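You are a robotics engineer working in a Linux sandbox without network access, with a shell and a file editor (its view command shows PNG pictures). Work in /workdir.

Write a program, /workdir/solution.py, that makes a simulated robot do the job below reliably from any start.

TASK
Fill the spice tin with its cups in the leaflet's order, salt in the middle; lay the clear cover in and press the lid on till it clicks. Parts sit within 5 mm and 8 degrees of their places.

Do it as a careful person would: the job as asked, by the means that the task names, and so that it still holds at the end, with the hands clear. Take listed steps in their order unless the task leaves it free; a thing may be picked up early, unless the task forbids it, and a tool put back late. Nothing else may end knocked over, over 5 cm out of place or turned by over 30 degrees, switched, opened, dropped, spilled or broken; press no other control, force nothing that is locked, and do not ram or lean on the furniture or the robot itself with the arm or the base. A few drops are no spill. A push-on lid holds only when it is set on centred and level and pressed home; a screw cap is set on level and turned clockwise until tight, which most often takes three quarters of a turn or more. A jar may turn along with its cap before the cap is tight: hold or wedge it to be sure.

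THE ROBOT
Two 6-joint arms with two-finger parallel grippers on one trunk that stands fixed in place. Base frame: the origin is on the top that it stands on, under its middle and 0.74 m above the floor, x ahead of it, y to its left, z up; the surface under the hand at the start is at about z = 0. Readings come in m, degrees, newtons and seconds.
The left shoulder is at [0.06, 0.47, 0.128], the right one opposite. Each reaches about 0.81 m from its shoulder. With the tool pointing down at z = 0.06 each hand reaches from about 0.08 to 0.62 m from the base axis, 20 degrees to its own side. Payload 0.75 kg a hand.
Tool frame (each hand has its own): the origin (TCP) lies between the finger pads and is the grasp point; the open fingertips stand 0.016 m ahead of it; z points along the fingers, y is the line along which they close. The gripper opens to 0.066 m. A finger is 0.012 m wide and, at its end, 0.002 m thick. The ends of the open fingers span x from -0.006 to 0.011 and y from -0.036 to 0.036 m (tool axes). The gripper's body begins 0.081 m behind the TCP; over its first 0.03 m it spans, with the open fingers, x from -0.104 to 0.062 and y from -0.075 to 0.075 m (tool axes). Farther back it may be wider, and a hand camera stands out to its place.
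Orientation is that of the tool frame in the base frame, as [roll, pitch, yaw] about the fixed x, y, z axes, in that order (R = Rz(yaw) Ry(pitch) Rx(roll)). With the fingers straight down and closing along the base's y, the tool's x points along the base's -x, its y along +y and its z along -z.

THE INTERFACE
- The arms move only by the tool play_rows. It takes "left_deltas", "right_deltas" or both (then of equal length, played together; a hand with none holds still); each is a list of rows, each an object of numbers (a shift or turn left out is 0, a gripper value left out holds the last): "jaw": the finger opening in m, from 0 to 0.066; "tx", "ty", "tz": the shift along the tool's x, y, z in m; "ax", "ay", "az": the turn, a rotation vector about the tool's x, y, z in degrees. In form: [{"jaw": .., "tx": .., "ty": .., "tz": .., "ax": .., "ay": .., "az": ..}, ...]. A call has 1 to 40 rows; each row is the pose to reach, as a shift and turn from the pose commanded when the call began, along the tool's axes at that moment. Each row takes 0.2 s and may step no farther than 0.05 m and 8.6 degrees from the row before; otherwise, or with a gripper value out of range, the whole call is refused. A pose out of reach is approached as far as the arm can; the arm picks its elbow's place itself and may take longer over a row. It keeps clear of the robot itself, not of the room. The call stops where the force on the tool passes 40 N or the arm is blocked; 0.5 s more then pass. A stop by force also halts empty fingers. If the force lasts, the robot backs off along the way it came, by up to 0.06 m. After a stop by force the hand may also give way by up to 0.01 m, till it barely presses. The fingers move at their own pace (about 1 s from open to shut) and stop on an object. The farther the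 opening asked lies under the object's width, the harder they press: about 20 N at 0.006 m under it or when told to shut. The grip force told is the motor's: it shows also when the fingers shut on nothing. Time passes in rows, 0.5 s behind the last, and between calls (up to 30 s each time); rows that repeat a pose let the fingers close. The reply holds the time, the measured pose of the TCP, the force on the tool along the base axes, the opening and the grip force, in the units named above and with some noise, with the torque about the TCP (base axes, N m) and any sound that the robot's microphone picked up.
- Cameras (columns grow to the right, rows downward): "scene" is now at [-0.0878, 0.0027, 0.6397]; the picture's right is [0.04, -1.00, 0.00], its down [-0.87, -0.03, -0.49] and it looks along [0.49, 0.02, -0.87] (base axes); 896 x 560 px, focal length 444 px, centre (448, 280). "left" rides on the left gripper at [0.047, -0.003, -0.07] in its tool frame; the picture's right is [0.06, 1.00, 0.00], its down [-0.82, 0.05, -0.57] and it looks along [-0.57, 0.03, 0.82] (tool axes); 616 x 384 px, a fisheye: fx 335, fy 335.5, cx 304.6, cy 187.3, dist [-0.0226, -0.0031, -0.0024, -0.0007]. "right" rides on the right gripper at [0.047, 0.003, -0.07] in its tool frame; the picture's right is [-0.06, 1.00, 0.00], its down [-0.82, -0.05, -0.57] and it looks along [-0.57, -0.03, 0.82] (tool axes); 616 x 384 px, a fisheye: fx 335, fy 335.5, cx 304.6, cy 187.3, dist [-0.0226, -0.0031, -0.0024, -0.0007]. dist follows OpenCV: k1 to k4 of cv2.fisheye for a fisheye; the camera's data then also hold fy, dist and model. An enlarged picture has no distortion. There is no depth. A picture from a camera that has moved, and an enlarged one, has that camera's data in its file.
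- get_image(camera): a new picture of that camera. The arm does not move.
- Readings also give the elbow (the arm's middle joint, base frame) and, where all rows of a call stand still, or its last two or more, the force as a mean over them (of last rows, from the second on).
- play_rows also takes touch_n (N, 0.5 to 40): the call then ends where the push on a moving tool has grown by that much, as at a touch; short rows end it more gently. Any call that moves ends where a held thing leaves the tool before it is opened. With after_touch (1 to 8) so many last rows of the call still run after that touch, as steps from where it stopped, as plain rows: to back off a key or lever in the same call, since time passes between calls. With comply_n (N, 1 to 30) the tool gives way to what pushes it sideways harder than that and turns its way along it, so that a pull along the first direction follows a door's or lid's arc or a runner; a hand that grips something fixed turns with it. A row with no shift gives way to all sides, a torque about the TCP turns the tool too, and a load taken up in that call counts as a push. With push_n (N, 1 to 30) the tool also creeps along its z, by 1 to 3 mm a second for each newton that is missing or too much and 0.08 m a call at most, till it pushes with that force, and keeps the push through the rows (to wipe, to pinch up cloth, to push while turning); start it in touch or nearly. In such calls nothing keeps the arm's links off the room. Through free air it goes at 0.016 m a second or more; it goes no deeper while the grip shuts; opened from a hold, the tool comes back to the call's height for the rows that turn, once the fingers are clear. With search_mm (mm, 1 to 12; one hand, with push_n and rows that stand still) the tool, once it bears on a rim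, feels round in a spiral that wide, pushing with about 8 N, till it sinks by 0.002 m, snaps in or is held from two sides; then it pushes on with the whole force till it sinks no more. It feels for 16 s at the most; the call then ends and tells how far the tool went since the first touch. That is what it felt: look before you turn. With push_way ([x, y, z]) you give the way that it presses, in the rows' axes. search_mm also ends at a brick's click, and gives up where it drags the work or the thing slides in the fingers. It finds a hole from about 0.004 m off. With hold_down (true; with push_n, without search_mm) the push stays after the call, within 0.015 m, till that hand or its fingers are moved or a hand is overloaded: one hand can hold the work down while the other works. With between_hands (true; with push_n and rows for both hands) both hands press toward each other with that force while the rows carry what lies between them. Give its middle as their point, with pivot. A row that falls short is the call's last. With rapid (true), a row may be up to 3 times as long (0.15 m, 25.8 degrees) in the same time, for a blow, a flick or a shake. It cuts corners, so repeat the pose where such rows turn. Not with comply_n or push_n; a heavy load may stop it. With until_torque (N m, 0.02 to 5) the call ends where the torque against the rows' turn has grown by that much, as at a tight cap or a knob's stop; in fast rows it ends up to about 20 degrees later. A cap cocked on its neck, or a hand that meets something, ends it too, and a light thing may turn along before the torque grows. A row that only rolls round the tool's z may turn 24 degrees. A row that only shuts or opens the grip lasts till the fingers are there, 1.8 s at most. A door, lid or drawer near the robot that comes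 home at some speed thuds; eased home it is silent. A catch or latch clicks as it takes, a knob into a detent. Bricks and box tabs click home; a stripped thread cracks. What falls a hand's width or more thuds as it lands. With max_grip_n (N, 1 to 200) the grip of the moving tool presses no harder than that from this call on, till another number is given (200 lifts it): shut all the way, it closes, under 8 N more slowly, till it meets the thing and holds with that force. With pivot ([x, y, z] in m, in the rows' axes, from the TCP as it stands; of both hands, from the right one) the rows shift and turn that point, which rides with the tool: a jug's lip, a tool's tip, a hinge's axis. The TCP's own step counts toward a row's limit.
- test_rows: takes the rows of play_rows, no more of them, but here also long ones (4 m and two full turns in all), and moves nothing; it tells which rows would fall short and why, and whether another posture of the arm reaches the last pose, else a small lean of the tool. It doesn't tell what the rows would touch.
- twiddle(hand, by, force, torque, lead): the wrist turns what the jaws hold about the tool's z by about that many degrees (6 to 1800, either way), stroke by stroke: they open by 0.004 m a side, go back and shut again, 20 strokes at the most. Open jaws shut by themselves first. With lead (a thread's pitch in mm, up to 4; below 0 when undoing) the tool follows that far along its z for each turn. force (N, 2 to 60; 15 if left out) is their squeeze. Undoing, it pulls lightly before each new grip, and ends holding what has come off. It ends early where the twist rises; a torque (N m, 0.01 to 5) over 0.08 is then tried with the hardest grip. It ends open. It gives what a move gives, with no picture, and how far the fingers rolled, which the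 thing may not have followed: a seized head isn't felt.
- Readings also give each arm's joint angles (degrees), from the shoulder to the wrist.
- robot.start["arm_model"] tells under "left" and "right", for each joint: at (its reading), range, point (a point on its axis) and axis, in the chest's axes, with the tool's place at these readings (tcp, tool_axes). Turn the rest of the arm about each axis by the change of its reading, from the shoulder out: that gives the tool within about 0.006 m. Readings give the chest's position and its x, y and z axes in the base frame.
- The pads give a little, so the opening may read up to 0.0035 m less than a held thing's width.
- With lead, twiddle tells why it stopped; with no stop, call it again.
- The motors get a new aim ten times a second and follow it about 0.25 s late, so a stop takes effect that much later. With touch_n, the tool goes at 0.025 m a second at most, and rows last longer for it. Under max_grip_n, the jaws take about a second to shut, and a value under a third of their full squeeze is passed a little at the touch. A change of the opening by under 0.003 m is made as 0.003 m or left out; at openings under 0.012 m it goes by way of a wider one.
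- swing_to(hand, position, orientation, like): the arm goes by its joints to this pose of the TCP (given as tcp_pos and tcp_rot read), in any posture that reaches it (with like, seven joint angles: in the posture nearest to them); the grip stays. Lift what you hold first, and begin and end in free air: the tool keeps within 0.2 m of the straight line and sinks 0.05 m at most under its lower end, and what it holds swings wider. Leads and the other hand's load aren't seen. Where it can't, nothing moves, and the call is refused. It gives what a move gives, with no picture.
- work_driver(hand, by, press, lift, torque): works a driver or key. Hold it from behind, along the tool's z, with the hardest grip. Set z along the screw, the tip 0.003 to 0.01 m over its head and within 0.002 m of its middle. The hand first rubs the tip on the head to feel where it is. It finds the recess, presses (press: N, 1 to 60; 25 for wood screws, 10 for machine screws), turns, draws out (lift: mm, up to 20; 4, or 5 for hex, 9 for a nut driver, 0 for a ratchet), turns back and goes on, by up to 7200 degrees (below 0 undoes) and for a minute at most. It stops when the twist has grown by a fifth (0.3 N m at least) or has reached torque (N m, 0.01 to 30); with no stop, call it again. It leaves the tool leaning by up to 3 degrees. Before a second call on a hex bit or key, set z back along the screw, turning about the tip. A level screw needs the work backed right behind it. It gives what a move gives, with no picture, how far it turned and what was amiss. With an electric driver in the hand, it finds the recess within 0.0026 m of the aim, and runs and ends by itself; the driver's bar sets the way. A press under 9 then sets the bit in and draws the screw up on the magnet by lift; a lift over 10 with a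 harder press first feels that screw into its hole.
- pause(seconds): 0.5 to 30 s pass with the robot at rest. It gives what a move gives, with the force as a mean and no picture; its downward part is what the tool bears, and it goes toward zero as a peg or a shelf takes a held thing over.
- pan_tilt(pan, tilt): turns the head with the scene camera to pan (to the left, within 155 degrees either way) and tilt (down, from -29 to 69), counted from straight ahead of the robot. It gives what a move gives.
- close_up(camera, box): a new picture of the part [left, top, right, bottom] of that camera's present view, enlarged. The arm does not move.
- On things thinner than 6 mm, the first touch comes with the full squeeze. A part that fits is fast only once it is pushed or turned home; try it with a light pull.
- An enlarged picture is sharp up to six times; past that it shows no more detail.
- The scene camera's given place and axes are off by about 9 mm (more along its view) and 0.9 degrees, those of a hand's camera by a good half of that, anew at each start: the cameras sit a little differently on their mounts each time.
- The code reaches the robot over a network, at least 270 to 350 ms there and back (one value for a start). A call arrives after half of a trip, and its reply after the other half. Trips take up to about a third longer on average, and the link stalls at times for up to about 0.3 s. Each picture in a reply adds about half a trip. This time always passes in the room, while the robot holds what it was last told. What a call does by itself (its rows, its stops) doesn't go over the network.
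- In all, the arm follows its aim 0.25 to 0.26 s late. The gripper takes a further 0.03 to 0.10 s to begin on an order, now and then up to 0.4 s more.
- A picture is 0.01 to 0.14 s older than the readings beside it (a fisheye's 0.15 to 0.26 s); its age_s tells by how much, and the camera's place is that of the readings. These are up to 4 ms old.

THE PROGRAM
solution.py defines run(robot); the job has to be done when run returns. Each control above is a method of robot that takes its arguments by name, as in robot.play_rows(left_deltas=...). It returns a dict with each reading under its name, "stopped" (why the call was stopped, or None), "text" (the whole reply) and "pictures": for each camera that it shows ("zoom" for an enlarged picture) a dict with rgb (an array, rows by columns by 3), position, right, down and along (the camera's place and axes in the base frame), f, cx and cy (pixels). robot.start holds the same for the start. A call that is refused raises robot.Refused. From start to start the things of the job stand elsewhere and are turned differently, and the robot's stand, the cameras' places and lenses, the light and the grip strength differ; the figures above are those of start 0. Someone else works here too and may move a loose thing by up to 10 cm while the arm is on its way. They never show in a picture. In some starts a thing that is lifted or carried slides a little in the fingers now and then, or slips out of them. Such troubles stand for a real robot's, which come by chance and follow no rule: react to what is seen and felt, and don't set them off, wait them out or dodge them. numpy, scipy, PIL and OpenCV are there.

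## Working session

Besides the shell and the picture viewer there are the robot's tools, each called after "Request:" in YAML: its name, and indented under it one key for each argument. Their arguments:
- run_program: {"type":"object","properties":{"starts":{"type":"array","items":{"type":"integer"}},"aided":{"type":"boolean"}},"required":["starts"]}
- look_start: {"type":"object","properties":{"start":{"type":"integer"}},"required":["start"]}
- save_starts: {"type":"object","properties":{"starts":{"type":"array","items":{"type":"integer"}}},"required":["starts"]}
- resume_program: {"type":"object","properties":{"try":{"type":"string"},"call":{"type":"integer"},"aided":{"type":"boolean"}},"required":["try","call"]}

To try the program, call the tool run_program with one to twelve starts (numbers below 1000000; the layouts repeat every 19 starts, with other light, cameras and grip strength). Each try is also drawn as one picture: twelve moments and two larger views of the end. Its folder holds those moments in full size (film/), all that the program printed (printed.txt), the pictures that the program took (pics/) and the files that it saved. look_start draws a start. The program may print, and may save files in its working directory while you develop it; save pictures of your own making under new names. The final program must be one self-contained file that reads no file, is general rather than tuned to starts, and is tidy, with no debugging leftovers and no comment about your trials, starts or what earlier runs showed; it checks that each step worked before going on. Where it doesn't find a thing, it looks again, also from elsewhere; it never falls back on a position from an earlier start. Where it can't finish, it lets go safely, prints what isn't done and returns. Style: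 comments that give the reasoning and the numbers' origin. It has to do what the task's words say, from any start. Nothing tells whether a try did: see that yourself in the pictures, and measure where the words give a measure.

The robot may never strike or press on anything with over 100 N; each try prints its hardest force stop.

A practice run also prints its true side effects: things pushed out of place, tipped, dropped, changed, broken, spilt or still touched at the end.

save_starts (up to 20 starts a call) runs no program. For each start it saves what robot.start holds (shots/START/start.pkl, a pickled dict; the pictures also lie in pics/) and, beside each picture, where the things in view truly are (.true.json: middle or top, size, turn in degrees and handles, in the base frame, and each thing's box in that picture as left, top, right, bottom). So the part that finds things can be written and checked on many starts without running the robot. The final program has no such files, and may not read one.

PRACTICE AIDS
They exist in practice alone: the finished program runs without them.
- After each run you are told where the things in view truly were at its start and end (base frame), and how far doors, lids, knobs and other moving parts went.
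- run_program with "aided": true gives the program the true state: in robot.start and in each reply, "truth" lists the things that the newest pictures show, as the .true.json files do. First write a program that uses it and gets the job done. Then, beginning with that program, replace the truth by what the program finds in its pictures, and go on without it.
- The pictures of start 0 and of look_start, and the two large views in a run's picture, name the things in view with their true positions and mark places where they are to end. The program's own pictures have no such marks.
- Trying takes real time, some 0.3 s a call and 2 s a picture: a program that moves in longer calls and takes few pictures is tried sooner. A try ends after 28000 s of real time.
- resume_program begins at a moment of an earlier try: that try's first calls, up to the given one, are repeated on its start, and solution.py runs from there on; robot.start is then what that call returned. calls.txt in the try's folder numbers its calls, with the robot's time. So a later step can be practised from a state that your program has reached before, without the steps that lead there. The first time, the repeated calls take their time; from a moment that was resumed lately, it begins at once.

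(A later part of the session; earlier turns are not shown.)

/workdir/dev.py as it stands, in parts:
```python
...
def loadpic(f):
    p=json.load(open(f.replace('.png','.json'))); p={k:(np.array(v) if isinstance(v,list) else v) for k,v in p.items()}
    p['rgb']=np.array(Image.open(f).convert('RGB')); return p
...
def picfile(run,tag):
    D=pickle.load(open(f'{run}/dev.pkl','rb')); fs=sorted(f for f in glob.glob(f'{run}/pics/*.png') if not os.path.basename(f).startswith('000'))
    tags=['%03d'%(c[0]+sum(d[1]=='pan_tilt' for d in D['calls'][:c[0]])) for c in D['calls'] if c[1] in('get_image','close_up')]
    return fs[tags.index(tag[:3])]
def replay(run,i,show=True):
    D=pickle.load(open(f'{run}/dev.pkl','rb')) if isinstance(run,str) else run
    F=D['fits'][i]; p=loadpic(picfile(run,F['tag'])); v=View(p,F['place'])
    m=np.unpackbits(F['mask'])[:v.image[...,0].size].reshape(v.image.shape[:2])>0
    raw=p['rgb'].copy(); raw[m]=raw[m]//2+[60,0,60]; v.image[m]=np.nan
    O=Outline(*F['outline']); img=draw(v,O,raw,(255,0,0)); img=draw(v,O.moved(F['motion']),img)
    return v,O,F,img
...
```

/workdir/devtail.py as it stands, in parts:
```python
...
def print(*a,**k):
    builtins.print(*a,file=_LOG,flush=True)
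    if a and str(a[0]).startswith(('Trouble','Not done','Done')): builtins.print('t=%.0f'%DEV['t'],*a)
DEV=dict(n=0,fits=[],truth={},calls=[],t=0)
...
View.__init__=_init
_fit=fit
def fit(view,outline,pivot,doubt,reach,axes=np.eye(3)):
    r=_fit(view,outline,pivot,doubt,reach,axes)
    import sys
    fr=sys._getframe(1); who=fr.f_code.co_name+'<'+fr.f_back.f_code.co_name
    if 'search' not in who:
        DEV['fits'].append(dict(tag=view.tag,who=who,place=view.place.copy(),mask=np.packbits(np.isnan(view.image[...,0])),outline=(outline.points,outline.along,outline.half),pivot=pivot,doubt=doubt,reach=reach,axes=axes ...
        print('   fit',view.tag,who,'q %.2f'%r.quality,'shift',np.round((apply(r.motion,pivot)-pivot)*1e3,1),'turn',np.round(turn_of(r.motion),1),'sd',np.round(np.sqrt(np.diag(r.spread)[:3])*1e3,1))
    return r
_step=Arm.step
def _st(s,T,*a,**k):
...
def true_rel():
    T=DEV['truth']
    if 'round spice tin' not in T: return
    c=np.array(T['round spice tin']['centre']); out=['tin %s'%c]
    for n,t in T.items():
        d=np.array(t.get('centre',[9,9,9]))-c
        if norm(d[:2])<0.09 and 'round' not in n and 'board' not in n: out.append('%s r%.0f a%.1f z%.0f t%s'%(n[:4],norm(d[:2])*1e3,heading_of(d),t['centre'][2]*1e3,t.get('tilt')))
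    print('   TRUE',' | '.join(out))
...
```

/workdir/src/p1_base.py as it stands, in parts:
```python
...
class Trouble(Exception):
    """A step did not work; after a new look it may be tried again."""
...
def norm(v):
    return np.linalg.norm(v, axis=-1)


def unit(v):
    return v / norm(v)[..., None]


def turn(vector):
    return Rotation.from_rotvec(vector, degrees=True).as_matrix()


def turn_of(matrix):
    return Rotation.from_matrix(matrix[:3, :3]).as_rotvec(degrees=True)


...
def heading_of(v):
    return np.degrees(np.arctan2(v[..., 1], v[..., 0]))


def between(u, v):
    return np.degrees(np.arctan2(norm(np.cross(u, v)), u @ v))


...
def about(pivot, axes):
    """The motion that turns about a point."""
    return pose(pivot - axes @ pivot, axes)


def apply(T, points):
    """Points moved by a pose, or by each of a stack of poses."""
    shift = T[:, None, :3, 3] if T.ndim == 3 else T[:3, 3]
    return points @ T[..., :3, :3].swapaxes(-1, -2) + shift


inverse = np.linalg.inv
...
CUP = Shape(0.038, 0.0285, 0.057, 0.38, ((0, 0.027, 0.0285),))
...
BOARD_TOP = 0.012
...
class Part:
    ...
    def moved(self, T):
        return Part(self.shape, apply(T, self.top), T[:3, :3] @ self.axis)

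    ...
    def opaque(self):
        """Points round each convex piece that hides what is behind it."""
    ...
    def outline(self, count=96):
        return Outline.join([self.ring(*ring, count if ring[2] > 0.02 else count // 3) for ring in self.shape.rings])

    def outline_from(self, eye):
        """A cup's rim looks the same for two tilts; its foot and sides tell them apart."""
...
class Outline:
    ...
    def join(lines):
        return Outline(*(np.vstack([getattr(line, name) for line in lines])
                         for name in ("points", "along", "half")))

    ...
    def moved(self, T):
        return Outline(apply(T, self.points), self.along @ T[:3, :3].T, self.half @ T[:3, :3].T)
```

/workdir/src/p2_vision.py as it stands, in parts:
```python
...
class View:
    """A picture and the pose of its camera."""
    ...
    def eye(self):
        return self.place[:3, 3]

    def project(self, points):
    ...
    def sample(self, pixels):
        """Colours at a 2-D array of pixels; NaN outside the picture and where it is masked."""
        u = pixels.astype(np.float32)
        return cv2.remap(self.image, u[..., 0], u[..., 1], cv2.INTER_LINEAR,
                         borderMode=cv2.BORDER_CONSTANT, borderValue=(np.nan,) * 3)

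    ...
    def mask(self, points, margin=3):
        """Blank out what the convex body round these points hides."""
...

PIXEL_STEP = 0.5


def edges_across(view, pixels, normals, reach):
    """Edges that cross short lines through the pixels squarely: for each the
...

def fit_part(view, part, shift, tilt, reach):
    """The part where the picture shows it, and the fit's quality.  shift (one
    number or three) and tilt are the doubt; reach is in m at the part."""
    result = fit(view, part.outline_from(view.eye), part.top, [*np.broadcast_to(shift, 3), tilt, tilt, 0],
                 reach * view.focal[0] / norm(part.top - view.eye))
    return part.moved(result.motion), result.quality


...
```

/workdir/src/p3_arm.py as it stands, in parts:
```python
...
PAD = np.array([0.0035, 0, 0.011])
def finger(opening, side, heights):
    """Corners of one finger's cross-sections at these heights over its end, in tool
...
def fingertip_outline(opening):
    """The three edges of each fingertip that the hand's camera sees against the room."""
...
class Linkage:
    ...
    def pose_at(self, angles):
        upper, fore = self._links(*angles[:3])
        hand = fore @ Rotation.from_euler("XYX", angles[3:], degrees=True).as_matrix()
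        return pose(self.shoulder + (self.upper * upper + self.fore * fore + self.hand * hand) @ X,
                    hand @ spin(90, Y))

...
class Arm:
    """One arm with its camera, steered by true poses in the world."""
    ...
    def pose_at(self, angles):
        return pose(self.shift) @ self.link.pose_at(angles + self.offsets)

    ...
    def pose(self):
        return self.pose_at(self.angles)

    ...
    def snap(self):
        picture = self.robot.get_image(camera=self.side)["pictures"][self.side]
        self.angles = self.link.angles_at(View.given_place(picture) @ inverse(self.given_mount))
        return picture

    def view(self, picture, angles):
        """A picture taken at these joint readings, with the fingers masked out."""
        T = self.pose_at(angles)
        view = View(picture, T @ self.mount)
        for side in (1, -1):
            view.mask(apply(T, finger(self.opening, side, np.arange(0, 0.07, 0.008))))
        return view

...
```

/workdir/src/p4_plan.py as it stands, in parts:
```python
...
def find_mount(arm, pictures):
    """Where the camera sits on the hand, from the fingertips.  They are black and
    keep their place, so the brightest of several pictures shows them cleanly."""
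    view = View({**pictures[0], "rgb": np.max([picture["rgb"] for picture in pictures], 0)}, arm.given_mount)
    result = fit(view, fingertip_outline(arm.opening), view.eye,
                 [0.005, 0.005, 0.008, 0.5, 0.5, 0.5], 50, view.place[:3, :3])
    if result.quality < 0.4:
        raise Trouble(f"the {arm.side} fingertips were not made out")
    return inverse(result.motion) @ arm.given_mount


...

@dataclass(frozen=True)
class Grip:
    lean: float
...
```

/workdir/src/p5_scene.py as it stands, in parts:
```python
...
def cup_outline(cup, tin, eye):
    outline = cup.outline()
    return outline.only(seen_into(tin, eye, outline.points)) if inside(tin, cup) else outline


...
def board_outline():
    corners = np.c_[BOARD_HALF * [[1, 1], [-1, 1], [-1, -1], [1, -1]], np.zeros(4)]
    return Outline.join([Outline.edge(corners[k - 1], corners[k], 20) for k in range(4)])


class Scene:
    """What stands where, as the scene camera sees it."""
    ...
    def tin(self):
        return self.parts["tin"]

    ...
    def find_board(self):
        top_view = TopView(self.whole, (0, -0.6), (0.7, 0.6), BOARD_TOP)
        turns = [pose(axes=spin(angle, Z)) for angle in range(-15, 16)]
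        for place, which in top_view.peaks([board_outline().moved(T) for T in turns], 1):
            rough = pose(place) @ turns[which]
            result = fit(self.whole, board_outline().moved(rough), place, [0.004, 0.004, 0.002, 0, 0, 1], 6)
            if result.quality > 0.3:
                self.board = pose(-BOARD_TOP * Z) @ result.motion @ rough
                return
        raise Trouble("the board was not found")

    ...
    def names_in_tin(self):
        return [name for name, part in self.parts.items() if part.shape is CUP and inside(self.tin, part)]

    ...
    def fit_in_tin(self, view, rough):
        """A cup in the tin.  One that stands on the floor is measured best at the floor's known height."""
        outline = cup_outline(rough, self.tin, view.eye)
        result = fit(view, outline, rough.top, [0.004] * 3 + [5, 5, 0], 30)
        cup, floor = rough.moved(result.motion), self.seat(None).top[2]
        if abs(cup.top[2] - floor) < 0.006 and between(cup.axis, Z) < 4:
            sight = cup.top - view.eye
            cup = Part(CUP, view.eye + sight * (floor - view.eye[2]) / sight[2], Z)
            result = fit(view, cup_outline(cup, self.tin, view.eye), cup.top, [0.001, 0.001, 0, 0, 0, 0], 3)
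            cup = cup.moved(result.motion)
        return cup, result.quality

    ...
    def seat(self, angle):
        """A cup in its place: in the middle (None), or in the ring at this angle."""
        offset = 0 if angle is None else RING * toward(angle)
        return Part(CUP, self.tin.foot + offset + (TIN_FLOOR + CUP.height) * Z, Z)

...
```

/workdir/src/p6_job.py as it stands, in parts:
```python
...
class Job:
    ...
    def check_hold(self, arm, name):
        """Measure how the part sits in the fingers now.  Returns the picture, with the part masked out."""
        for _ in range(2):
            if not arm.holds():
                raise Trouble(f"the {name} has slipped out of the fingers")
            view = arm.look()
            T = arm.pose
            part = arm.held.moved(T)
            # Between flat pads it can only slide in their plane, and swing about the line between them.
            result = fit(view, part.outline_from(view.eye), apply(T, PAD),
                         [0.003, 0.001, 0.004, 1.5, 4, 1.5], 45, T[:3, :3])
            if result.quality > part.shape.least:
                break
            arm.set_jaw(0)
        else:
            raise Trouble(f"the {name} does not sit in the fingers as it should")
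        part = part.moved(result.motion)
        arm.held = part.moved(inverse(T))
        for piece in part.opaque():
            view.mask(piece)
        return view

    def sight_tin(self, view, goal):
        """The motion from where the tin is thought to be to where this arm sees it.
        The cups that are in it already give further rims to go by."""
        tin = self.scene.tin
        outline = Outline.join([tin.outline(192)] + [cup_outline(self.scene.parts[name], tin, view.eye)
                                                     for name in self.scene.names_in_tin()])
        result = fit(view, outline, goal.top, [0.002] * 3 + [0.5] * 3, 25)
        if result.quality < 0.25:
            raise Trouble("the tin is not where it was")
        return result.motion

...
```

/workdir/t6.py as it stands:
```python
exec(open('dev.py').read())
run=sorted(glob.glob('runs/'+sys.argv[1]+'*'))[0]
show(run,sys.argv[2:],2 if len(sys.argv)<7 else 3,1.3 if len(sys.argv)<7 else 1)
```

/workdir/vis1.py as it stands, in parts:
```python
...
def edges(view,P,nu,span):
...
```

Request:
run_program:
  starts: [0]
  aided: true

```text
start 0: the program ran to its end; ended at 430 s after 257 calls; force stops 0; side effects: st oregano is still touched; picture: runs/016_start0/film.png
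truly, at the start (base frame, m): round spice tin middle [0.32, -0.005, 0.043], turned -90.0 degrees; salt cup middle [0.186, -0.249, 0.025], turned 154.0 degrees; turmeric cup middle [0.223, 0.32, 0.031], turned 165.0 degrees; chilli cup middle [0.477, -0.005, 0.031], turned -90.0 degrees; oregano cup middle [0.196, -0.156, 0.027], turned 119.0 degrees; coriander cup middle [0.477, 0.083, 0.031], turned -90.0 degrees; peppercorn cup middle [0.198, 0.157, 0.027], turned 71.0 degrees; cumin cup middle [0.465, -0.084, 0.031], turned -13.0 degrees; clear cover middle [0.429, 0.279, 0.021], turned -90.0 degrees; spice tin lid middle [0.413, -0.237, 0.029], turned -90.0 degrees; dark wooden board middle [0.365, -0.005, 0.006], turned -90.0 degrees; spice tin leaflet middle [0.625, -0.005, 0.133], turned -90.0 degrees; red napkin middle [0.356, 0.485, 0.021], its own corners [[0.315, 0.506, 0.001], [0.341, 0.385, 0.003], [0.331, 0.545, 0.03], [0.366, 0.573, 0.001]], 20% lying open
truly, at the end (base frame, m): round spice tin middle [0.32, -0.005, 0.043], turned -90.0 degrees; salt cup middle [0.32, -0.005, 0.035], turned 37.0 degrees; turmeric cup middle [0.223, 0.32, 0.031], turned 165.0 degrees; chilli cup middle [0.477, -0.005, 0.031], turned -90.0 degrees; oregano cup middle [0.319, 0.048, 0.09], turned -127.0 degrees; coriander cup middle [0.477, 0.083, 0.031], turned -90.0 degrees; peppercorn cup middle [0.197, 0.157, 0.027], turned 71.0 degrees; cumin cup middle [0.465, -0.084, 0.031], turned -13.0 degrees; clear cover middle [0.429, 0.279, 0.021], turned -90.0 degrees; spice tin lid middle [0.413, -0.237, 0.029], turned -90.0 degrees; dark wooden board middle [0.365, -0.005, 0.006], turned -90.0 degrees; red napkin middle [0.356, 0.485, 0.021], its own corners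 [[0.315, 0.506, 0.001], [0.341, 0.385, 0.003], [0.331, 0.545, 0.03], [0.366, 0.573, 0.001]], 20% lying open; spice tin leaflet middle [0.625, -0.005, 0.133], turned -90.0 degrees; red tape gun middle [0.159, 0.766, 0.029], turned 10.0 degrees
t=111 Trouble: the right arm was stopped: stopped in row 5 (right hand): the held thing left the tool; the commanded pose is now the measured one
t=209 Trouble: the oregano does not sit in the fingers as it should
t=262 Trouble: the oregano does not sit in the fingers as it should
t=317 Trouble: the oregano does not sit in the fingers as it should
t=370 Trouble: the oregano does not sit in the fingers as it should
t=430 Trouble: the oregano does not sit in the fingers as it should
```

```bash
cd /workdir && cat > lg.sh <<'E'
#!/bin/bash
# lg.sh RUN [grep -v pattern]: compact log
cat runs/$1*/log.txt | grep -v "fit_part<<genexpr>\|fit_in_tin<\|find_tin\|find_board\|find_mount\|<check_tin" | grep -v "${2:-zzzz}" | sed 's/ sd \[.*//; s/  */ /g' | cut -c1-220
E
chmod +x lg.sh; ./lg.sh 016 step | head -60
```

```text
salt right Grip(lean=10, ahead=0, depth=0.015) 145.0 0.20041564625787736
 fit 041_right fit_part<sight q 0.70 shift [6.3 5.2 1.6] turn [ 0.1 -0.2 0. ]
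 fit 043_right fit_part<sight q 0.74 shift [0.3 0.2 0.1] turn [-0. 0. 0.]
 fit 049_right check_hold<pick q 0.69 shift [0.3 2.6 0.2] turn [ 0.5 -0.1 -1.4]
 [49] stopped in row 5 (right hand): the held thing left the tool; the commanded pose is now the measured one
Trouble: the right arm was stopped: stopped in row 5 (right hand): the held thing left the tool; the commanded pose is now the measured one
salt right Grip(lean=5, ahead=0, depth=0.015) 120.0 0.031166374524579314
 fit 066_right fit_part<sight q 0.62 shift [7.1 3.9 0.8] turn [0.1 0.4 0. ]
 fit 068_right fit_part<sight q 0.70 shift [ 0.1 -0.1 -0.2] turn [0.1 0.2 0. ]
 fit 074_right check_hold<pick q 0.72 shift [0.7 1. 0.4] turn [ 0.1 0. -1.8]
 fit 077_right check_hold<bring q 0.79 shift [ 0.1 0.1 -0.1] turn [ 0.3 -0.1 -1.6]
 fit 077_right sight_tin<bring q 0.76 shift [ 2.1 -1.9 0.2] turn [-0.3 -0.3 0. ]
 fit 080_right check_hold<bring q 0.77 shift [-0.1 -0. 0.1] turn [-0. 0. -1.6]
 fit 080_right sight_tin<bring q 0.75 shift [ 1.8 -1.3 0.3] turn [-0.1 -0.2 -0. ]
left 0.00023188252883434013
oregano right Grip(lean=20, ahead=0, depth=0.015) 150.0 0.6840041283793321
 fit 095_right fit_part<sight q 0.64 shift [6.3 4.5 0.6] turn [ 0.4 -0.3 0. ]
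 fit 097_right fit_part<sight q 0.62 shift [ 0.1 -0.2 0.5] turn [0. 0. 0.]
 fit 103_right check_hold<pick q 0.64 shift [-0.3 1.9 0.2] turn [ 0.8 -0. -1.1]
 fit 106_right check_hold<bring q 0.37 shift [ 0.9 6.8 -11.6] turn [-9.4 1.3 0.3]
 fit 108_right check_hold<bring q 0.38 shift [ 1. 6.8 -11.6] turn [-9.4 1.3 0.6]
Trouble: the oregano does not sit in the fingers as it should
oregano right Grip(lean=15, ahead=0, depth=0.015) 20.0 0.2650545027162837
 fit 133_right fit_part<sight q 0.61 shift [0.4 2. 0.8] turn [-0.6 -0.6 0. ]
 fit 135_right fit_part<sight q 0.61 shift [ 0.1 0.2 -0.1] turn [-0.6 -0.6 0. ]
 fit 141_right check_hold<pick q 0.41 shift [ 6.5 -0.7 -11.7] turn [-2.8 7.2 -0.2]
 fit 144_right check_hold<bring q 0.36 shift [-0.1 -0. -0.1] turn [-0.2 -0.1 0. ]
 fit 146_right check_hold<bring q 0.36 shift [-0. -0. -0.1] turn [-0.2 -0.2 0.1]
Trouble: the oregano does not sit in the fingers as it should
oregano right Grip(lean=15, ahead=0, depth=0.015) 20.0 0.2650525137591062
 fit 170_right fit_part<sight q 0.64 shift [0.3 2. 0.8] turn [-0.6 -0.5 0. ]
 fit 172_right fit_part<sight q 0.66 shift [0.2 0.2 0.1] turn [-0.6 -0.5 0. ]
 fit 178_right check_hold<pick q 0.40 shift [ 8. -1.1 -11.7] turn [-2.6 7.1 0.1]
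 fit 181_right check_hold<bring q 0.38 shift [ 0.1 -0. -0.2] turn [-0.3 -0.5 -0.1]
 fit 183_right check_hold<bring q 0.38 shift [ 0.1 -0. -0.1] turn [-0.3 -0.4 -0.3]
Trouble: the oregano does not sit in the fingers as it should
oregano right Grip(lean=15, ahead=0, depth=0.015) 25.0 0.2650181016615013
 fit 207_right fit_part<sight q 0.60 shift [0.5 1.5 1.1] turn [-0.4 -0.7 0. ]
 fit 209_right fit_part<sight q 0.63 shift [ 0. 0.4 -0.3] turn [-0.5 -0.6 0. ]
 fit 215_right check_hold<pick q 0.41 shift [ 7.9 -0.7 -11.5] turn [-3.3 6.9 -0.1]
 fit 218_right check_hold<bring q 0.35 shift [-0.1 -0.4 -0.3] turn [-1.2 0.5 0.2]
 fit 220_right check_hold<bring q 0.35 shift [-0.1 -0.5 -0.1] turn [-1.1 0.3 0. ]
Trouble: the oregano does not sit in the fingers as it should
oregano right Grip(lean=15, ahead=0, depth=0.015) 20.0 0.26507870181897825
 fit 244_right fit_part<sight q 0.61 shift [0.2 1.8 1.1] turn [-0.6 -0.6 0. ]
 fit 246_right fit_part<sight q 0.67 shift [ 0.2 0.3 -0.2] turn [-0.5 -0.5 0. ]
 fit 253_right check_hold<pick q 0.42 shift [ 7.2 -0.3 -11.4] turn [-2.9 7.1 0.4]
 fit 256_right check_hold<bring q 0.39 shift [ 0. 0. -0.1] turn [-0.2 -0.2 -0.1]
 fit 256_right sight_tin<bring q 0.63 shift [ 4. -4. -1.3] turn [ 0.2 -0.9 0.3]
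 fit 260_right check_hold<bring q 0.35 shift [ 0.4 2.2 -2.4] turn [-1. 1.2 -0. ]
 fit 262_right check_hold<bring q 0.35 shift [-0.4 0.2 0. ] turn [0.5 0.6 0. ]
Trouble: the oregano does not sit in the fingers as it should
```

```bash
cd /workdir && rm -f pics/a.png; python t6.py 016 049 103 106 135 141 256; head -12 runs/016*/log.txt | grep CAL;  python - <<'E'
import pickle
D=pickle.load(open('/workdir/runs/016_start0/dev.pkl','rb'))
for c in D['calls'][44:54]+D['calls'][98:108]:
    r=c[3]; print(c[0],c[1],r.get('t'),r.get('right_tcp_pos'),r.get('right_opening'),r.get('right_gripper_force'),[ (t['name'][:4],t['centre'],t['tilt']) for t in r.get('truth') or [] if 'salt' in t['name'] or 'oreg' in t['name']])
E
```

```text
45 play_rows 105.5 [0.1767, -0.2362, 0.0481] 0.0659 0.1 [('salt', [0.186, -0.249, 0.025], 16), ('oreg', [0.196, -0.156, 0.027], 21)]
46 play_rows 107.2 [0.1768, -0.2364, 0.0476] 0.0547 19.8 [('salt', [0.187, -0.247, 0.025], 16), ('oreg', [0.196, -0.156, 0.027], 21)]
47 play_rows 108.9 [0.1761, -0.238, 0.0709] 0.0547 20.1 [('salt', [0.186, -0.248, 0.048], 15), ('oreg', [0.196, -0.156, 0.027], 21)]
48 get_image None None None None [('salt', [0.186, -0.248, 0.048], 15), ('oreg', [0.196, -0.156, 0.027], 21)]
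49 play_rows 111.1 [0.1745, -0.2433, 0.1408] 0.0112 0.0 [('salt', [0.169, -0.249, 0.019], 1), ('oreg', [0.196, -0.156, 0.027], 21)]
50 play_rows 112.8 [0.1767, -0.2472, 0.164] 0.0 15.4 [('salt', [0.173, -0.249, 0.019], 0), ('oreg', [0.196, -0.156, 0.027], 21)]
51 play_rows 114.2 [0.1791, -0.2512, 0.197] 0.0 15.8 [('salt', [0.173, -0.249, 0.019], 0), ('oreg', [0.196, -0.156, 0.027], 21)]
52 play_rows 121.4 [0.3, -0.4691, 0.2183] 0.0 15.6 [('salt', [0.173, -0.249, 0.019], 0), ('oreg', [0.196, -0.156, 0.027], 21)]
53 pan_tilt 122.8 [0.3001, -0.4691, 0.2184] 0.0 15.3 [('salt', [0.173, -0.249, 0.019], 0), ('oreg', [0.196, -0.156, 0.027], 21)]
54 get_image None None None None [('salt', [0.173, -0.249, 0.019], 0), ('oreg', [0.196, -0.156, 0.027], 21)]
99 play_rows 196.7 [0.1865, -0.1451, 0.0501] 0.056 20.0 [('salt', [0.32, -0.005, 0.035], 0), ('oreg', [0.196, -0.154, 0.027], 21)]
100 play_rows 198.3 [0.1867, -0.1452, 0.0711] 0.056 20.3 [('salt', [0.32, -0.005, 0.035], 0), ('oreg', [0.196, -0.154, 0.048], 21)]
101 get_image None None None None [('salt', [0.32, -0.005, 0.035], 0), ('oreg', [0.196, -0.154, 0.048], 21)]
102 play_rows 201.3 [0.1816, -0.1536, 0.1387] 0.056 20.3 [('salt', [0.32, -0.005, 0.035], 0), ('oreg', [0.181, -0.16, 0.119], 1)]
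103 play_rows 205.3 [0.3102, 0.0429, 0.1412] 0.056 19.9 [('salt', [0.32, -0.005, 0.035], 0), ('oreg', [0.316, 0.039, 0.117], 1)]
104 get_image None None None None [('salt', [0.32, -0.005, 0.035], 0), ('oreg', [0.316, 0.039, 0.117], 1)]
105 play_rows 206.9 [0.3105, 0.0436, 0.1413] 0.056 20.4 [('salt', [0.32, -0.005, 0.035], 0), ('oreg', [0.317, 0.039, 0.117], 1)]
106 get_image None None None None [('salt', [0.32, -0.005, 0.035], 0), ('oreg', [0.317, 0.04, 0.117], 1)]
107 play_rows 208.6 [0.3106, 0.0438, 0.1413] 0.056 19.6 [('salt', [0.32, -0.005, 0.035], 0), ('oreg', [0.317, 0.04, 0.117], 1)]
108 play_rows 209.6 [0.3105, 0.0439, 0.1413] 0.056 20.0 [('salt', [0.32, -0.005, 0.035], 0), ('oreg', [0.317, 0.04, 0.117], 1)]
```

View /workdir/pics/a.png

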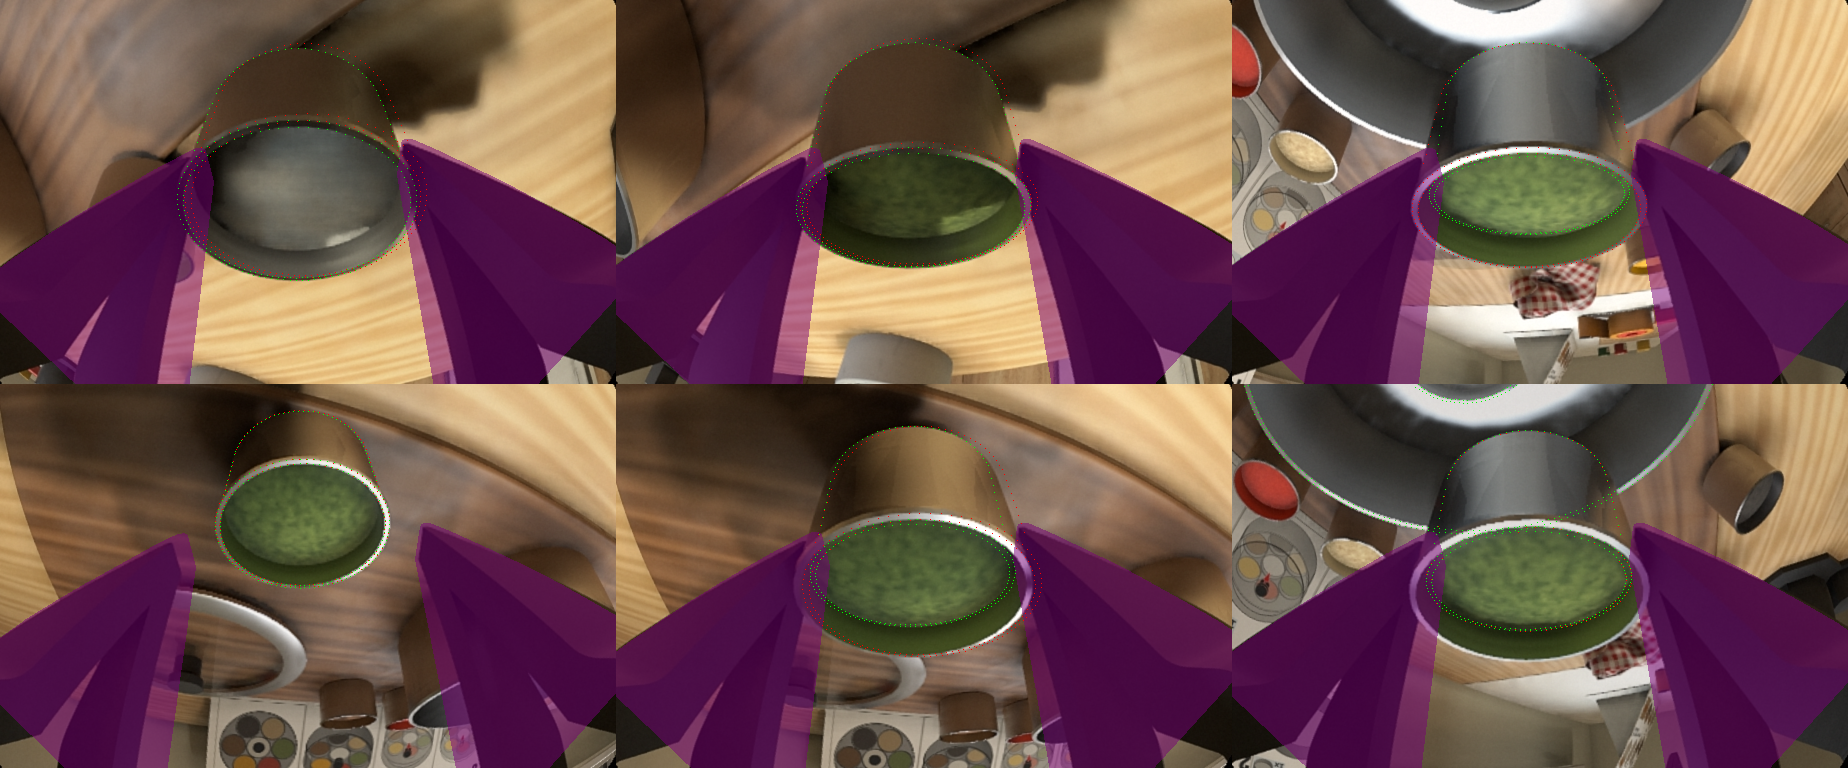

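```bash
cd /workdir && head -c 1500 runs/016*/log.txt; ls -la runs/016*/log.txt; grep -a -c . runs/016*/log.txt
```

```text
   fit 006_zoom fit_part<find_tin q 0.71 shift [ 1.6 -0.3 -1.8] turn [-0.1 -0.9  0. ] sd [0.2 0.  0.3]
   fit 006_zoom fit_part<find_tin q 0.43 shift [-2.9  0.1  3.6] turn [-0.1 -0.9  0. ] sd [0.1 0.  0.2]
   fit 005_scene find_board<work q 0.65 shift [-0.9 -0.   4. ] turn [ 0.   0.  -0.8] sd [0.3 0.2 0.3]
   fit 013_left find_mount<calibrate q 0.84 shift [-1.1 -2.7 -2.2] turn [ 0.3 -0.3 -0. ] sd [0.4 0.6 0.2]
   fit 026_right find_mount<calibrate q 0.66 shift [-3.4  0.4 -6.1] turn [ 0.  -0.6  0.7] sd [0.5 0.7 0.3]
   fit 038_zoom fit_part<<genexpr> q 0.78 shift [ 0.7 -0.7 -1.3] turn [0.5 0.8 0. ] sd [0.1 0.1 0.2]
   fit 038_zoom fit_part<<genexpr> q 0.72 shift [ 0.7 -0.7 -1.4] turn [ -0.2 -15.5   0. ] sd [0.1 0.1 0.2]
   fit 038_zoom fit_part<<genexpr> q 0.74 shift [ 0.7 -0.7 -1.4] turn [-24.5 -15.9   0. ] sd [0.1 0.1 0.2]
   fit 038_zoom fit_part<<genexpr> q 0.18 shift [  4.2  -4.1 -12.3] turn [-12.4 -19.2   0. ] sd [0.2 0.2 0.4]
   fit 038_zoom fit_part<<genexpr> q 0.19 shift [ 1.1  0.2 -1. ] turn [ -3.4 -28.5   0. ] sd [0.1 0.1 0.3]
   fit 038_zoom fit_part<<genexpr> q 0.36 shift [ 1.8 -1.9 -4.1] turn [ 16.5 -33.9   0. ] sd [0.1 0.1 0.3]
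   fit 038_zoom fit_part<<genexpr> q 0.31 shift [ 5.8 -5.4 -9.7] turn [  4.6 -17.    0. ] sd [0.2 0.2 0.5]
   fit 038_zoom fit_part<<genexpr> q 0.30 shift [-6.5  4.6 17.4] turn [-3.9 -4.7  0. ] sd [0.3 0.2 0.7]
   fit 038_zoom fit_part<<genexpr> q 0.72 shift [ 0.7 -0.7 -1.4] turn [-0.2  8.5  0. ] sd [0.1 0.1 0.2]
   fit 038_zoom fit_part<-rw-r--r-- 1 agent agent 25254 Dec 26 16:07 runs/016_start0/log.txt
237
```

```bash
cd /workdir && python - <<'E'
s=open('src/p2_vision.py').read()
a=s.index("@dataclass\nclass Fit:"); b=s.index("def fit_part(")
new='''def likely_steps(slopes, index, offset, weight, x, span):
    """Steps in a fit's unknowns x that take many points on to edges, as (score, step,
    support).  A step moves the points by slopes @ step; edge k lies offset[k] pixels
    from point index[k].  Steps are drawn through random picks of edges, and refined."""
    count, free = slopes.shape
    rows = slopes[index]
    tolerance = max(0.6, span / 14)
    steps = np.zeros((1, free))
    if span > 3:
        bins = int(2 * span / PIXEL_STEP) + 3

        def bin_of(value):
            return np.clip(np.rint((value + span) / PIXEL_STEP).astype(int) + 1, 0, bins - 1)

        votes = np.zeros((count, bins))
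        np.add.at(votes, (index, bin_of(offset)), weight)
        blur = tolerance / PIXEL_STEP
        votes = np.minimum(2.5 * blur * gaussian_filter1d(votes, blur, axis=1, mode="constant"), FULL_SUPPORT)
        chance = votes[index, bin_of(offset)] ** 2 * weight
        picks = np.random.default_rng(0).choice(len(index), (1000, free), p=chance / chance.sum())
        A = rows[picks].transpose(0, 2, 1) / tolerance
        drawn = np.linalg.solve(A @ A.transpose(0, 2, 1) + np.eye(free),
                                A @ offset[picks][..., None] / tolerance - x[:, None])[..., 0]
        scores = votes[np.arange(count), bin_of(drawn @ slopes.T)].sum(1) - ((x + drawn) ** 2).sum(1) / 2
        steps = np.vstack([steps, drawn[np.argsort(-scores)[:24:2]]])
    for width in tolerance * np.array([2, 1.5, 1, 1, 1, 1]):
        agree = weight * np.exp(-((offset - steps @ rows.T) / width) ** 2 / 2)
        weighted = rows.T * agree[:, None] / width ** 2
        steps = np.linalg.solve(weighted @ rows + np.eye(free), (weighted @ offset - x)[..., None])[..., 0]
    supports = [np.minimum(np.bincount(index, row, count), FULL_SUPPORT) for row in agree]
    return [(support.sum() - ((x + step) ** 2).sum() / 2, step, support) for step, support in zip(steps, supports)]


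def fit(view, outline, pivot, doubt, reach, axes=np.eye(3), rivals=4):
    """The rigid motion that takes the outline on to the picture's edges, and its
    quality: the points' mean support by edges, from 0 to 1.

    doubt: how far it may be off (one sigma), as three shifts along the axes and
    three turns about them.  reach: how far to look, in pixels.  Each round looks
    nearer.  A near miss, such as the spice's edge taken for the rim, scores well
    from afar; so several rivals, and the guess itself, stay in the running.
    """
    basis = (np.kron(np.eye(2), axes) * doubt)[:, np.array(doubt) > 0]
    guess = np.zeros(basis.shape[1])

    def motion(x):
        step = basis @ x
        return pose(step[:3]) @ about(pivot, turn(step[3:]))

    def pixels(x, offset=0):
        return view.project(apply(motion(x), outline.points + offset))

    def improve(x, span):
        middle = pixels(x)
        normals = unit(pixels(x, 1e-5 * outline.along) - middle + 1e-12)[:, ::-1] * [1, -1]
        half = ((pixels(x, outline.half) - middle) * normals).sum(1)
        slopes = np.stack([((pixels(x + 1e-3 * e) - middle) * normals).sum(1) * 1e3 for e in np.eye(len(x))], 1)
        i, place, weight = edges_across(view, middle, normals, np.ceil(span + abs(half).max() + 2))
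        # An edge may be either side of a band.  Steel mirrors its surroundings, so the band may be
        # light or dark; but its outer side, against the room, shows more surely than its inner.
        index, offset, weight = np.r_[i, i], np.r_[place - half[i], place + half[i]], np.r_[weight, 0.7 * weight]
        near = abs(offset) <= span
        if near.sum() < 10:
            return [(-np.inf, x, 0 * half, middle)]
        return [(score, x + step, support, middle + normals * (slopes @ step)[:, None]) for score, step, support
                in likely_steps(slopes, index[near], offset[near], weight[near], x, span)]

    best = []
    for span in [reach / 2.5 ** k for k in range(4) if reach / 2.5 ** k > 3] + [3, 2]:
        starts = [entry[1] for entry in best] + ([guess] if span > 2 else [])
        best = []
        for entry in sorted((entry for x in starts for entry in improve(x, span)), key=lambda entry: -entry[0]):
            if len(best) < rivals and all(norm(entry[3] - other[3]).mean() > max(0.5, span / 20) for other in best):
                best.append(entry)
    _, x, support, _ = best[0]
    seen = ~np.isnan(view.sample(pixels(x)[None])[0, :, 0])
    # An outline that is mostly out of sight counts for less.
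    return motion(x), support[seen].sum() / FULL_SUPPORT / max(seen.sum(), 0.25 * len(seen))


'''
s=s[:a]+new+s[b:]
s=s.replace("PIXEL_STEP = 0.5\n","PIXEL_STEP = 0.5\nFULL_SUPPORT = 1.6      # what a point gets from a sharp edge at each side of its band\n")
s=s.replace('''    result = fit(view, part.outline_from(view.eye), part.top, [*np.broadcast_to(shift, 3), tilt, tilt, 0],
                 reach * view.focal[0] / norm(part.top - view.eye))
    return part.moved(result.motion), result.quality''','''    motion, quality = fit(view, part.outline_from(view.eye), part.top, [*np.broadcast_to(shift, 3), tilt, tilt, 0],
                          reach * view.focal[0] / norm(part.top - view.eye))
    return part.moved(motion), quality''')
open('src/p2_vision.py','w').write(s)
s=open('src/p4_plan.py').read()
s=s.replace('''    result = fit(view, fingertip_outline(arm.opening), view.eye,
                 [0.005, 0.005, 0.008, 0.5, 0.5, 0.5], 50, view.place[:3, :3])
    if result.quality < 0.4:''','''    motion, quality = fit(view, fingertip_outline(arm.opening), view.eye,
                          [0.005, 0.005, 0.008, 0.5, 0.5, 0.5], 50, view.place[:3, :3], rivals=10)
    if quality < 0.4:''').replace("return inverse(result.motion) @ arm.given_mount","return inverse(motion) @ arm.given_mount")
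open('src/p4_plan.py','w').write(s)
s=open('src/p5_scene.py').read()
s=s.replace('''            result = fit(self.whole, board_outline().moved(rough), place, [0.004, 0.004, 0.002, 0, 0, 1], 6)
            if result.quality > 0.3:
                self.board = pose(-BOARD_TOP * Z) @ result.motion @ rough''','''            motion, quality = fit(self.whole, board_outline().moved(rough), place, [0.004, 0.004, 0.002, 0, 0, 1], 6)
            if quality > 0.3:
                self.board = pose(-BOARD_TOP * Z) @ motion @ rough''')
s=s.replace('''        result = fit(view, outline, rough.top, [0.004] * 3 + [5, 5, 0], 30)
        cup, floor = rough.moved(result.motion), self.seat(None).top[2]''','''        motion, quality = fit(view, outline, rough.top, [0.004] * 3 + [5, 5, 0], 30)
        cup, floor = rough.moved(motion), self.seat(None).top[2]''').replace('''            result = fit(view, cup_outline(cup, self.tin, view.eye), cup.top, [0.001, 0.001, 0, 0, 0, 0], 3)
            cup = cup.moved(result.motion)
        return cup, result.quality''','''            motion, quality = fit(view, cup_outline(cup, self.tin, view.eye), cup.top, [0.001, 0.001, 0, 0, 0, 0], 3)
            cup = cup.moved(motion)
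        return cup, quality''')
open('src/p5_scene.py','w').write(s)
s=open('src/p6_job.py').read()
s=s.replace('''            view = arm.look()
            T = arm.pose
            part = arm.held.moved(T)
''','''            view = arm.look(masked=arm.held.shape is not CUP)      # a cup is all between the fingers
            T = arm.pose
            part = arm.held.moved(T)
''').replace('''            result = fit(view, part.outline_from(view.eye), apply(T, PAD),
                         [0.003, 0.001, 0.004, 1.5, 4, 1.5], 45, T[:3, :3])
            if result.quality > part.shape.least:''','''            motion, quality = fit(view, part.outline_from(view.eye), apply(T, PAD),
                                  [0.003, 0.001, 0.004, 1.5, 4, 1.5], 45, T[:3, :3])
            if quality > part.shape.least:''').replace("part = part.moved(result.motion)\n        arm.held","part = part.moved(motion)\n        arm.held").replace("        for piece in part.opaque():\n","        for piece in part.opaque() + arm.finger_pieces(T):\n")
s=s.replace('''        result = fit(view, outline, goal.top, [0.002] * 3 + [0.5] * 3, 25)
        if result.quality < 0.25:
            raise Trouble("the tin is not where it was")
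        return result.motion''','''        motion, quality = fit(view, outline, goal.top, [0.002] * 3 + [0.5] * 3, 25)
        if quality < 0.25:
            raise Trouble("the tin is not where it was")
        return motion''')
open('src/p6_job.py','w').write(s)
s=open('src/p3_arm.py').read()
a=s.index("    def view(self, picture, angles):")
s=s[:a]+'''    def finger_pieces(self, T):
        """The fingers in short pieces, since the fisheye bends their edges."""
        return [apply(T, finger(self.opening, side, (height, height + 0.012)))
                for side in (1, -1) for height in np.arange(0, 0.07, 0.012)]

    def view(self, picture, angles, masked=True):
        """A picture taken at these joint readings, with the fingers masked out."""
        T = self.pose_at(angles)
        view = View(picture, T @ self.mount)
        for piece in self.finger_pieces(T) if masked else []:
            view.mask(piece)
        return view

    def look(self, masked=True):
        return self.view(self.snap(), self.angles, masked)


'''
open('src/p3_arm.py','w').write(s)
s=open('devtail.py').read()
a=s.index("_fit=fit"); b=s.index("_step=Arm.step")
s=s[:a]+'''_fit=fit
def fit(view,outline,pivot,doubt,reach,axes=np.eye(3),**k):
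    m,q=_fit(view,outline,pivot,doubt,reach,axes,**k)
    import sys
    fr=sys._getframe(1); who=fr.f_code.co_name+'<'+fr.f_back.f_code.co_name
    if 'search' not in who:
        DEV['fits'].append(dict(tag=view.tag,who=who,place=view.place.copy(),mask=np.packbits(np.isnan(view.image[...,0])),outline=(outline.points,outline.along,outline.half),pivot=pivot,doubt=doubt,reach=reach,axes=axes,motion=m,q=q))
        print('   fit',view.tag,who,'q %.2f'%q,'shift',np.round((apply(m,pivot)-pivot)*1e3,1),'turn',np.round(turn_of(m),1))
    return m,q
'''+s[b:]+'''
_so=solve_offsets
def solve_offsets(a,tin,s):
    m=_so(a,tin,s); print('CAL',a.side,len(s),'miss %.1f'%(m*1e3),a.offsets.round(1),(a.shift*1e3).round(1),((a.mount-a.given_mount)[:3,3]*1e3).round(1),turn_of(inverse(a.given_mount)@a.mount).round(1)); return m
_ch=Job.check_hold
def _c(s,arm,name):
    v=_ch(s,arm,name); print('   held',name,(arm.held.top*1e3).round(1),'axis',np.degrees(arm.held.axis[:2]).round(1),'op',arm.opening); return v
Job.check_hold=_c
_ct=Scene.check_tin
def _t(s,*a):
    names=s.names_in_tin(); r=_ct(s,*a); true_rel(); print('   SEEN',' | '.join('%s r%.1f a%.1f z%.1f t%.0f'%(n[:4],norm((s.parts[n].top-s.tin.top)[:2])*1e3,heading_of(s.parts[n].top-s.tin.top),s.parts[n].top[2]*1e3,between(s.parts[n].axis,Z)) for n in names)); return r
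Scene.check_tin=_t
'''
open('devtail.py','w').write(s)
E
cat > t7.py <<'E'
exec(open('dev.py').read())
for run in sys.argv[1:]:
    run=sorted(glob.glob('runs/'+run+'*'))[0]
    D=pickle.load(open(run+'/dev.pkl','rb'))
    for i,F in enumerate(D['fits']):
        if 'genexpr' in F['who'] or 'fit_in' in F['who']: continue
        v,O,F,img=replay(run,i); k={}
        if 'find_mount' in F['who']:
            cs=[c for c in D['calls'] if c[1]=='get_image' and c[2]['camera'] in F['tag']][:6]
            ps=[loadpic(picfile(run,'%03d'%(c[0]+1))) for c in cs]
            v=View({**ps[0],'rgb':np.max([p['rgb'] for p in ps],0)},F['place']); k=dict(rivals=10)
        if 'check_hold' in F['who']: v=View(loadpic(picfile(run,F['tag'])),F['place'])
        t0=time.time(); m,q=fit(v,O,F['pivot'],F['doubt'],F['reach'],F['axes'],**k); dt=time.time()-t0
        d=(apply(m,F['pivot'])-apply(F['motion'],F['pivot']))*1e3
        if norm(d)>0.5 or k: print(F['tag'],F['who'],'q %.2f -> %.2f'%(F['q'],q),'shift',((apply(m,F['pivot'])-F['pivot'])*1e3).round(1),'change',d.round(1),'%.2fs'%dt)
E
python t7.py 016 015
```

```text
005_scene find_board<work q 0.65 -> 0.66 shift [-4.4  0.   4.2] change [-3.5  0.   0.2] 0.01s
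013_left find_mount<calibrate q 0.84 -> 0.84 shift [-1.1 -2.7 -2.3] change [-0.  0. -0.] 0.08s
026_right find_mount<calibrate q 0.66 -> 0.88 shift [ -1.6  -0.9 -11.5] change [ 1.8 -1.3 -5.4] 0.11s
106_right check_hold<bring q 0.37 -> 0.59 shift [ 0.1 -0.2  0.1] change [-0.8 -7.1 11.7] 0.06s
108_right check_hold<bring q 0.38 -> 0.58 shift [ 0.1 -0.2  0.1] change [-0.9 -7.  11.7] 0.06s
141_right check_hold<pick q 0.41 -> 0.68 shift [ 0.6 -2.2  0.3] change [-6.  -1.5 11.9] 0.08s
144_right check_hold<bring q 0.36 -> 0.67 shift [-3.9 -8.3  9.8] change [-3.9 -8.3  9.9] 0.09s
146_right check_hold<bring q 0.36 -> 0.67 shift [-3.9 -8.3  9.8] change [-3.9 -8.3  9.9] 0.08s
178_right check_hold<pick q 0.40 -> 0.67 shift [ 1.9 -2.9  0.2] change [-6.1 -1.8 11.8] 0.07s
181_right check_hold<bring q 0.38 -> 0.66 shift [-3.8 -8.4  9.6] change [-4.  -8.4  9.7] 0.09s
183_right check_hold<bring q 0.38 -> 0.67 shift [-3.9 -8.4  9.5] change [-3.9 -8.3  9.7] 0.08s
215_right check_hold<pick q 0.41 -> 0.66 shift [ 2.1 -2.8  0.3] change [-5.8 -2.1 11.8] 0.08s
218_right check_hold<bring q 0.35 -> 0.63 shift [-4.  -8.6  9.6] change [-3.9 -8.1  9.9] 0.08s
220_right check_hold<bring q 0.35 -> 0.63 shift [-4.1 -8.5  9.6] change [-4.  -8.   9.7] 0.09s
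253_right check_hold<pick q 0.42 -> 0.67 shift [ 1.4 -1.9  0.3] change [-5.9 -1.6 11.7] 0.07s
256_right check_hold<bring q 0.39 -> 0.66 shift [-3.7 -8.2  9.5] change [-3.8 -8.3  9.6] 0.10s
260_right check_hold<bring q 0.35 -> 0.66 shift [-3.7 -8.5  9.4] change [ -4.1 -10.7  11.8] 0.08s
262_right check_hold<bring q 0.35 -> 0.66 shift [-3.7 -8.5  9.4] change [-3.3 -8.8  9.3] 0.08s
005_scene find_board<prepare q 0.65 -> 0.66 shift [-4.4  0.   4.3] change [-3.6  0.1  0.2] 0.01s
013_left find_mount<calibrate q 0.83 -> 0.83 shift [-1.2 -2.9 -2.3] change [-0.  0. -0.] 0.08s
026_right find_mount<calibrate q 0.86 -> 0.86 shift [ -1.6  -1.  -11.5] change [0. 0. 0.] 0.11s
111_right check_hold<_c q 0.34 -> 0.29 shift [ 3.5  5.7 12.2] change [-1.3 -0.6  2. ] 0.07s
```

```bash
cd /workdir && cat > b.sh <<'E'
#!/bin/bash
cat src/p*.py devtail.py ${1:-tail_job.py} > solution.py; python -m pyflakes solution.py 2>/dev/null | grep -v redefinition | head; python -c "import ast;ast.parse(open('solution.py').read())"
E
chmod +x b.sh; ./b.sh
```

```text
(no output)
```

Request:
run_program:
  starts: [0]
  aided: true

```text
start 0: the program ran to its end; ended at 759 s after 429 calls; force stops 0; side effects: none; picture: runs/017_start0/film.png
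truly, at the start (base frame, m): round spice tin middle [0.32, -0.005, 0.043], turned -90.0 degrees; salt cup middle [0.186, -0.249, 0.025], turned 154.0 degrees; turmeric cup middle [0.223, 0.32, 0.031], turned 165.0 degrees; chilli cup middle [0.477, -0.005, 0.031], turned -90.0 degrees; oregano cup middle [0.196, -0.156, 0.027], turned 119.0 degrees; coriander cup middle [0.477, 0.083, 0.031], turned -90.0 degrees; peppercorn cup middle [0.198, 0.157, 0.027], turned 71.0 degrees; cumin cup middle [0.465, -0.084, 0.031], turned -13.0 degrees; clear cover middle [0.429, 0.279, 0.021], turned -90.0 degrees; spice tin lid middle [0.413, -0.237, 0.029], turned -90.0 degrees; dark wooden board middle [0.365, -0.005, 0.006], turned -90.0 degrees; spice tin leaflet middle [0.625, -0.005, 0.133], turned -90.0 degrees; red napkin middle [0.356, 0.485, 0.021], its own corners [[0.315, 0.506, 0.001], [0.341, 0.385, 0.003], [0.331, 0.545, 0.03], [0.366, 0.573, 0.001]], 20% lying open
truly, at the end (base frame, m): round spice tin middle [0.335, -0.031, 0.043], turned -81.0 degrees; salt cup middle [0.333, -0.032, 0.035], turned 53.0 degrees; turmeric cup middle [0.39, -0.051, 0.035], turned -131.0 degrees; chilli cup middle [0.379, 0.008, 0.035], turned -102.0 degrees; oregano cup middle [0.323, 0.028, 0.035], turned 64.0 degrees; coriander cup middle [0.279, -0.008, 0.035], turned -23.0 degrees; peppercorn cup middle [0.287, -0.066, 0.035], turned 74.0 degrees; cumin cup middle [0.343, -0.088, 0.035], turned -89.0 degrees; clear cover middle [0.335, -0.029, 0.063], turned -111.0 degrees; spice tin lid middle [0.335, -0.031, 0.084], turned 15.0 degrees; red napkin middle [0.356, 0.485, 0.021], its own corners [[0.315, 0.506, 0.001], [0.341, 0.385, 0.003], [0.331, 0.545, 0.03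], [0.366, 0.573, 0.001]], 20% lying open; red tape gun middle [0.159, 0.766, 0.029], turned 10.0 degrees
t=448 Trouble: the coriander cup caught on something on its way in
t=456 Trouble: the left arm was stopped: stopped in row 4 (left hand): the held thing left the tool; the commanded pose is now the measured one
t=494 Trouble: the fingers did not get down round the salt
t=625 Trouble: the cover is not where it was
t=753 Trouble: the right arm stayed 66 mm short of its goal
t=759 Trouble: the right arm stayed 66 mm short of its goal
```

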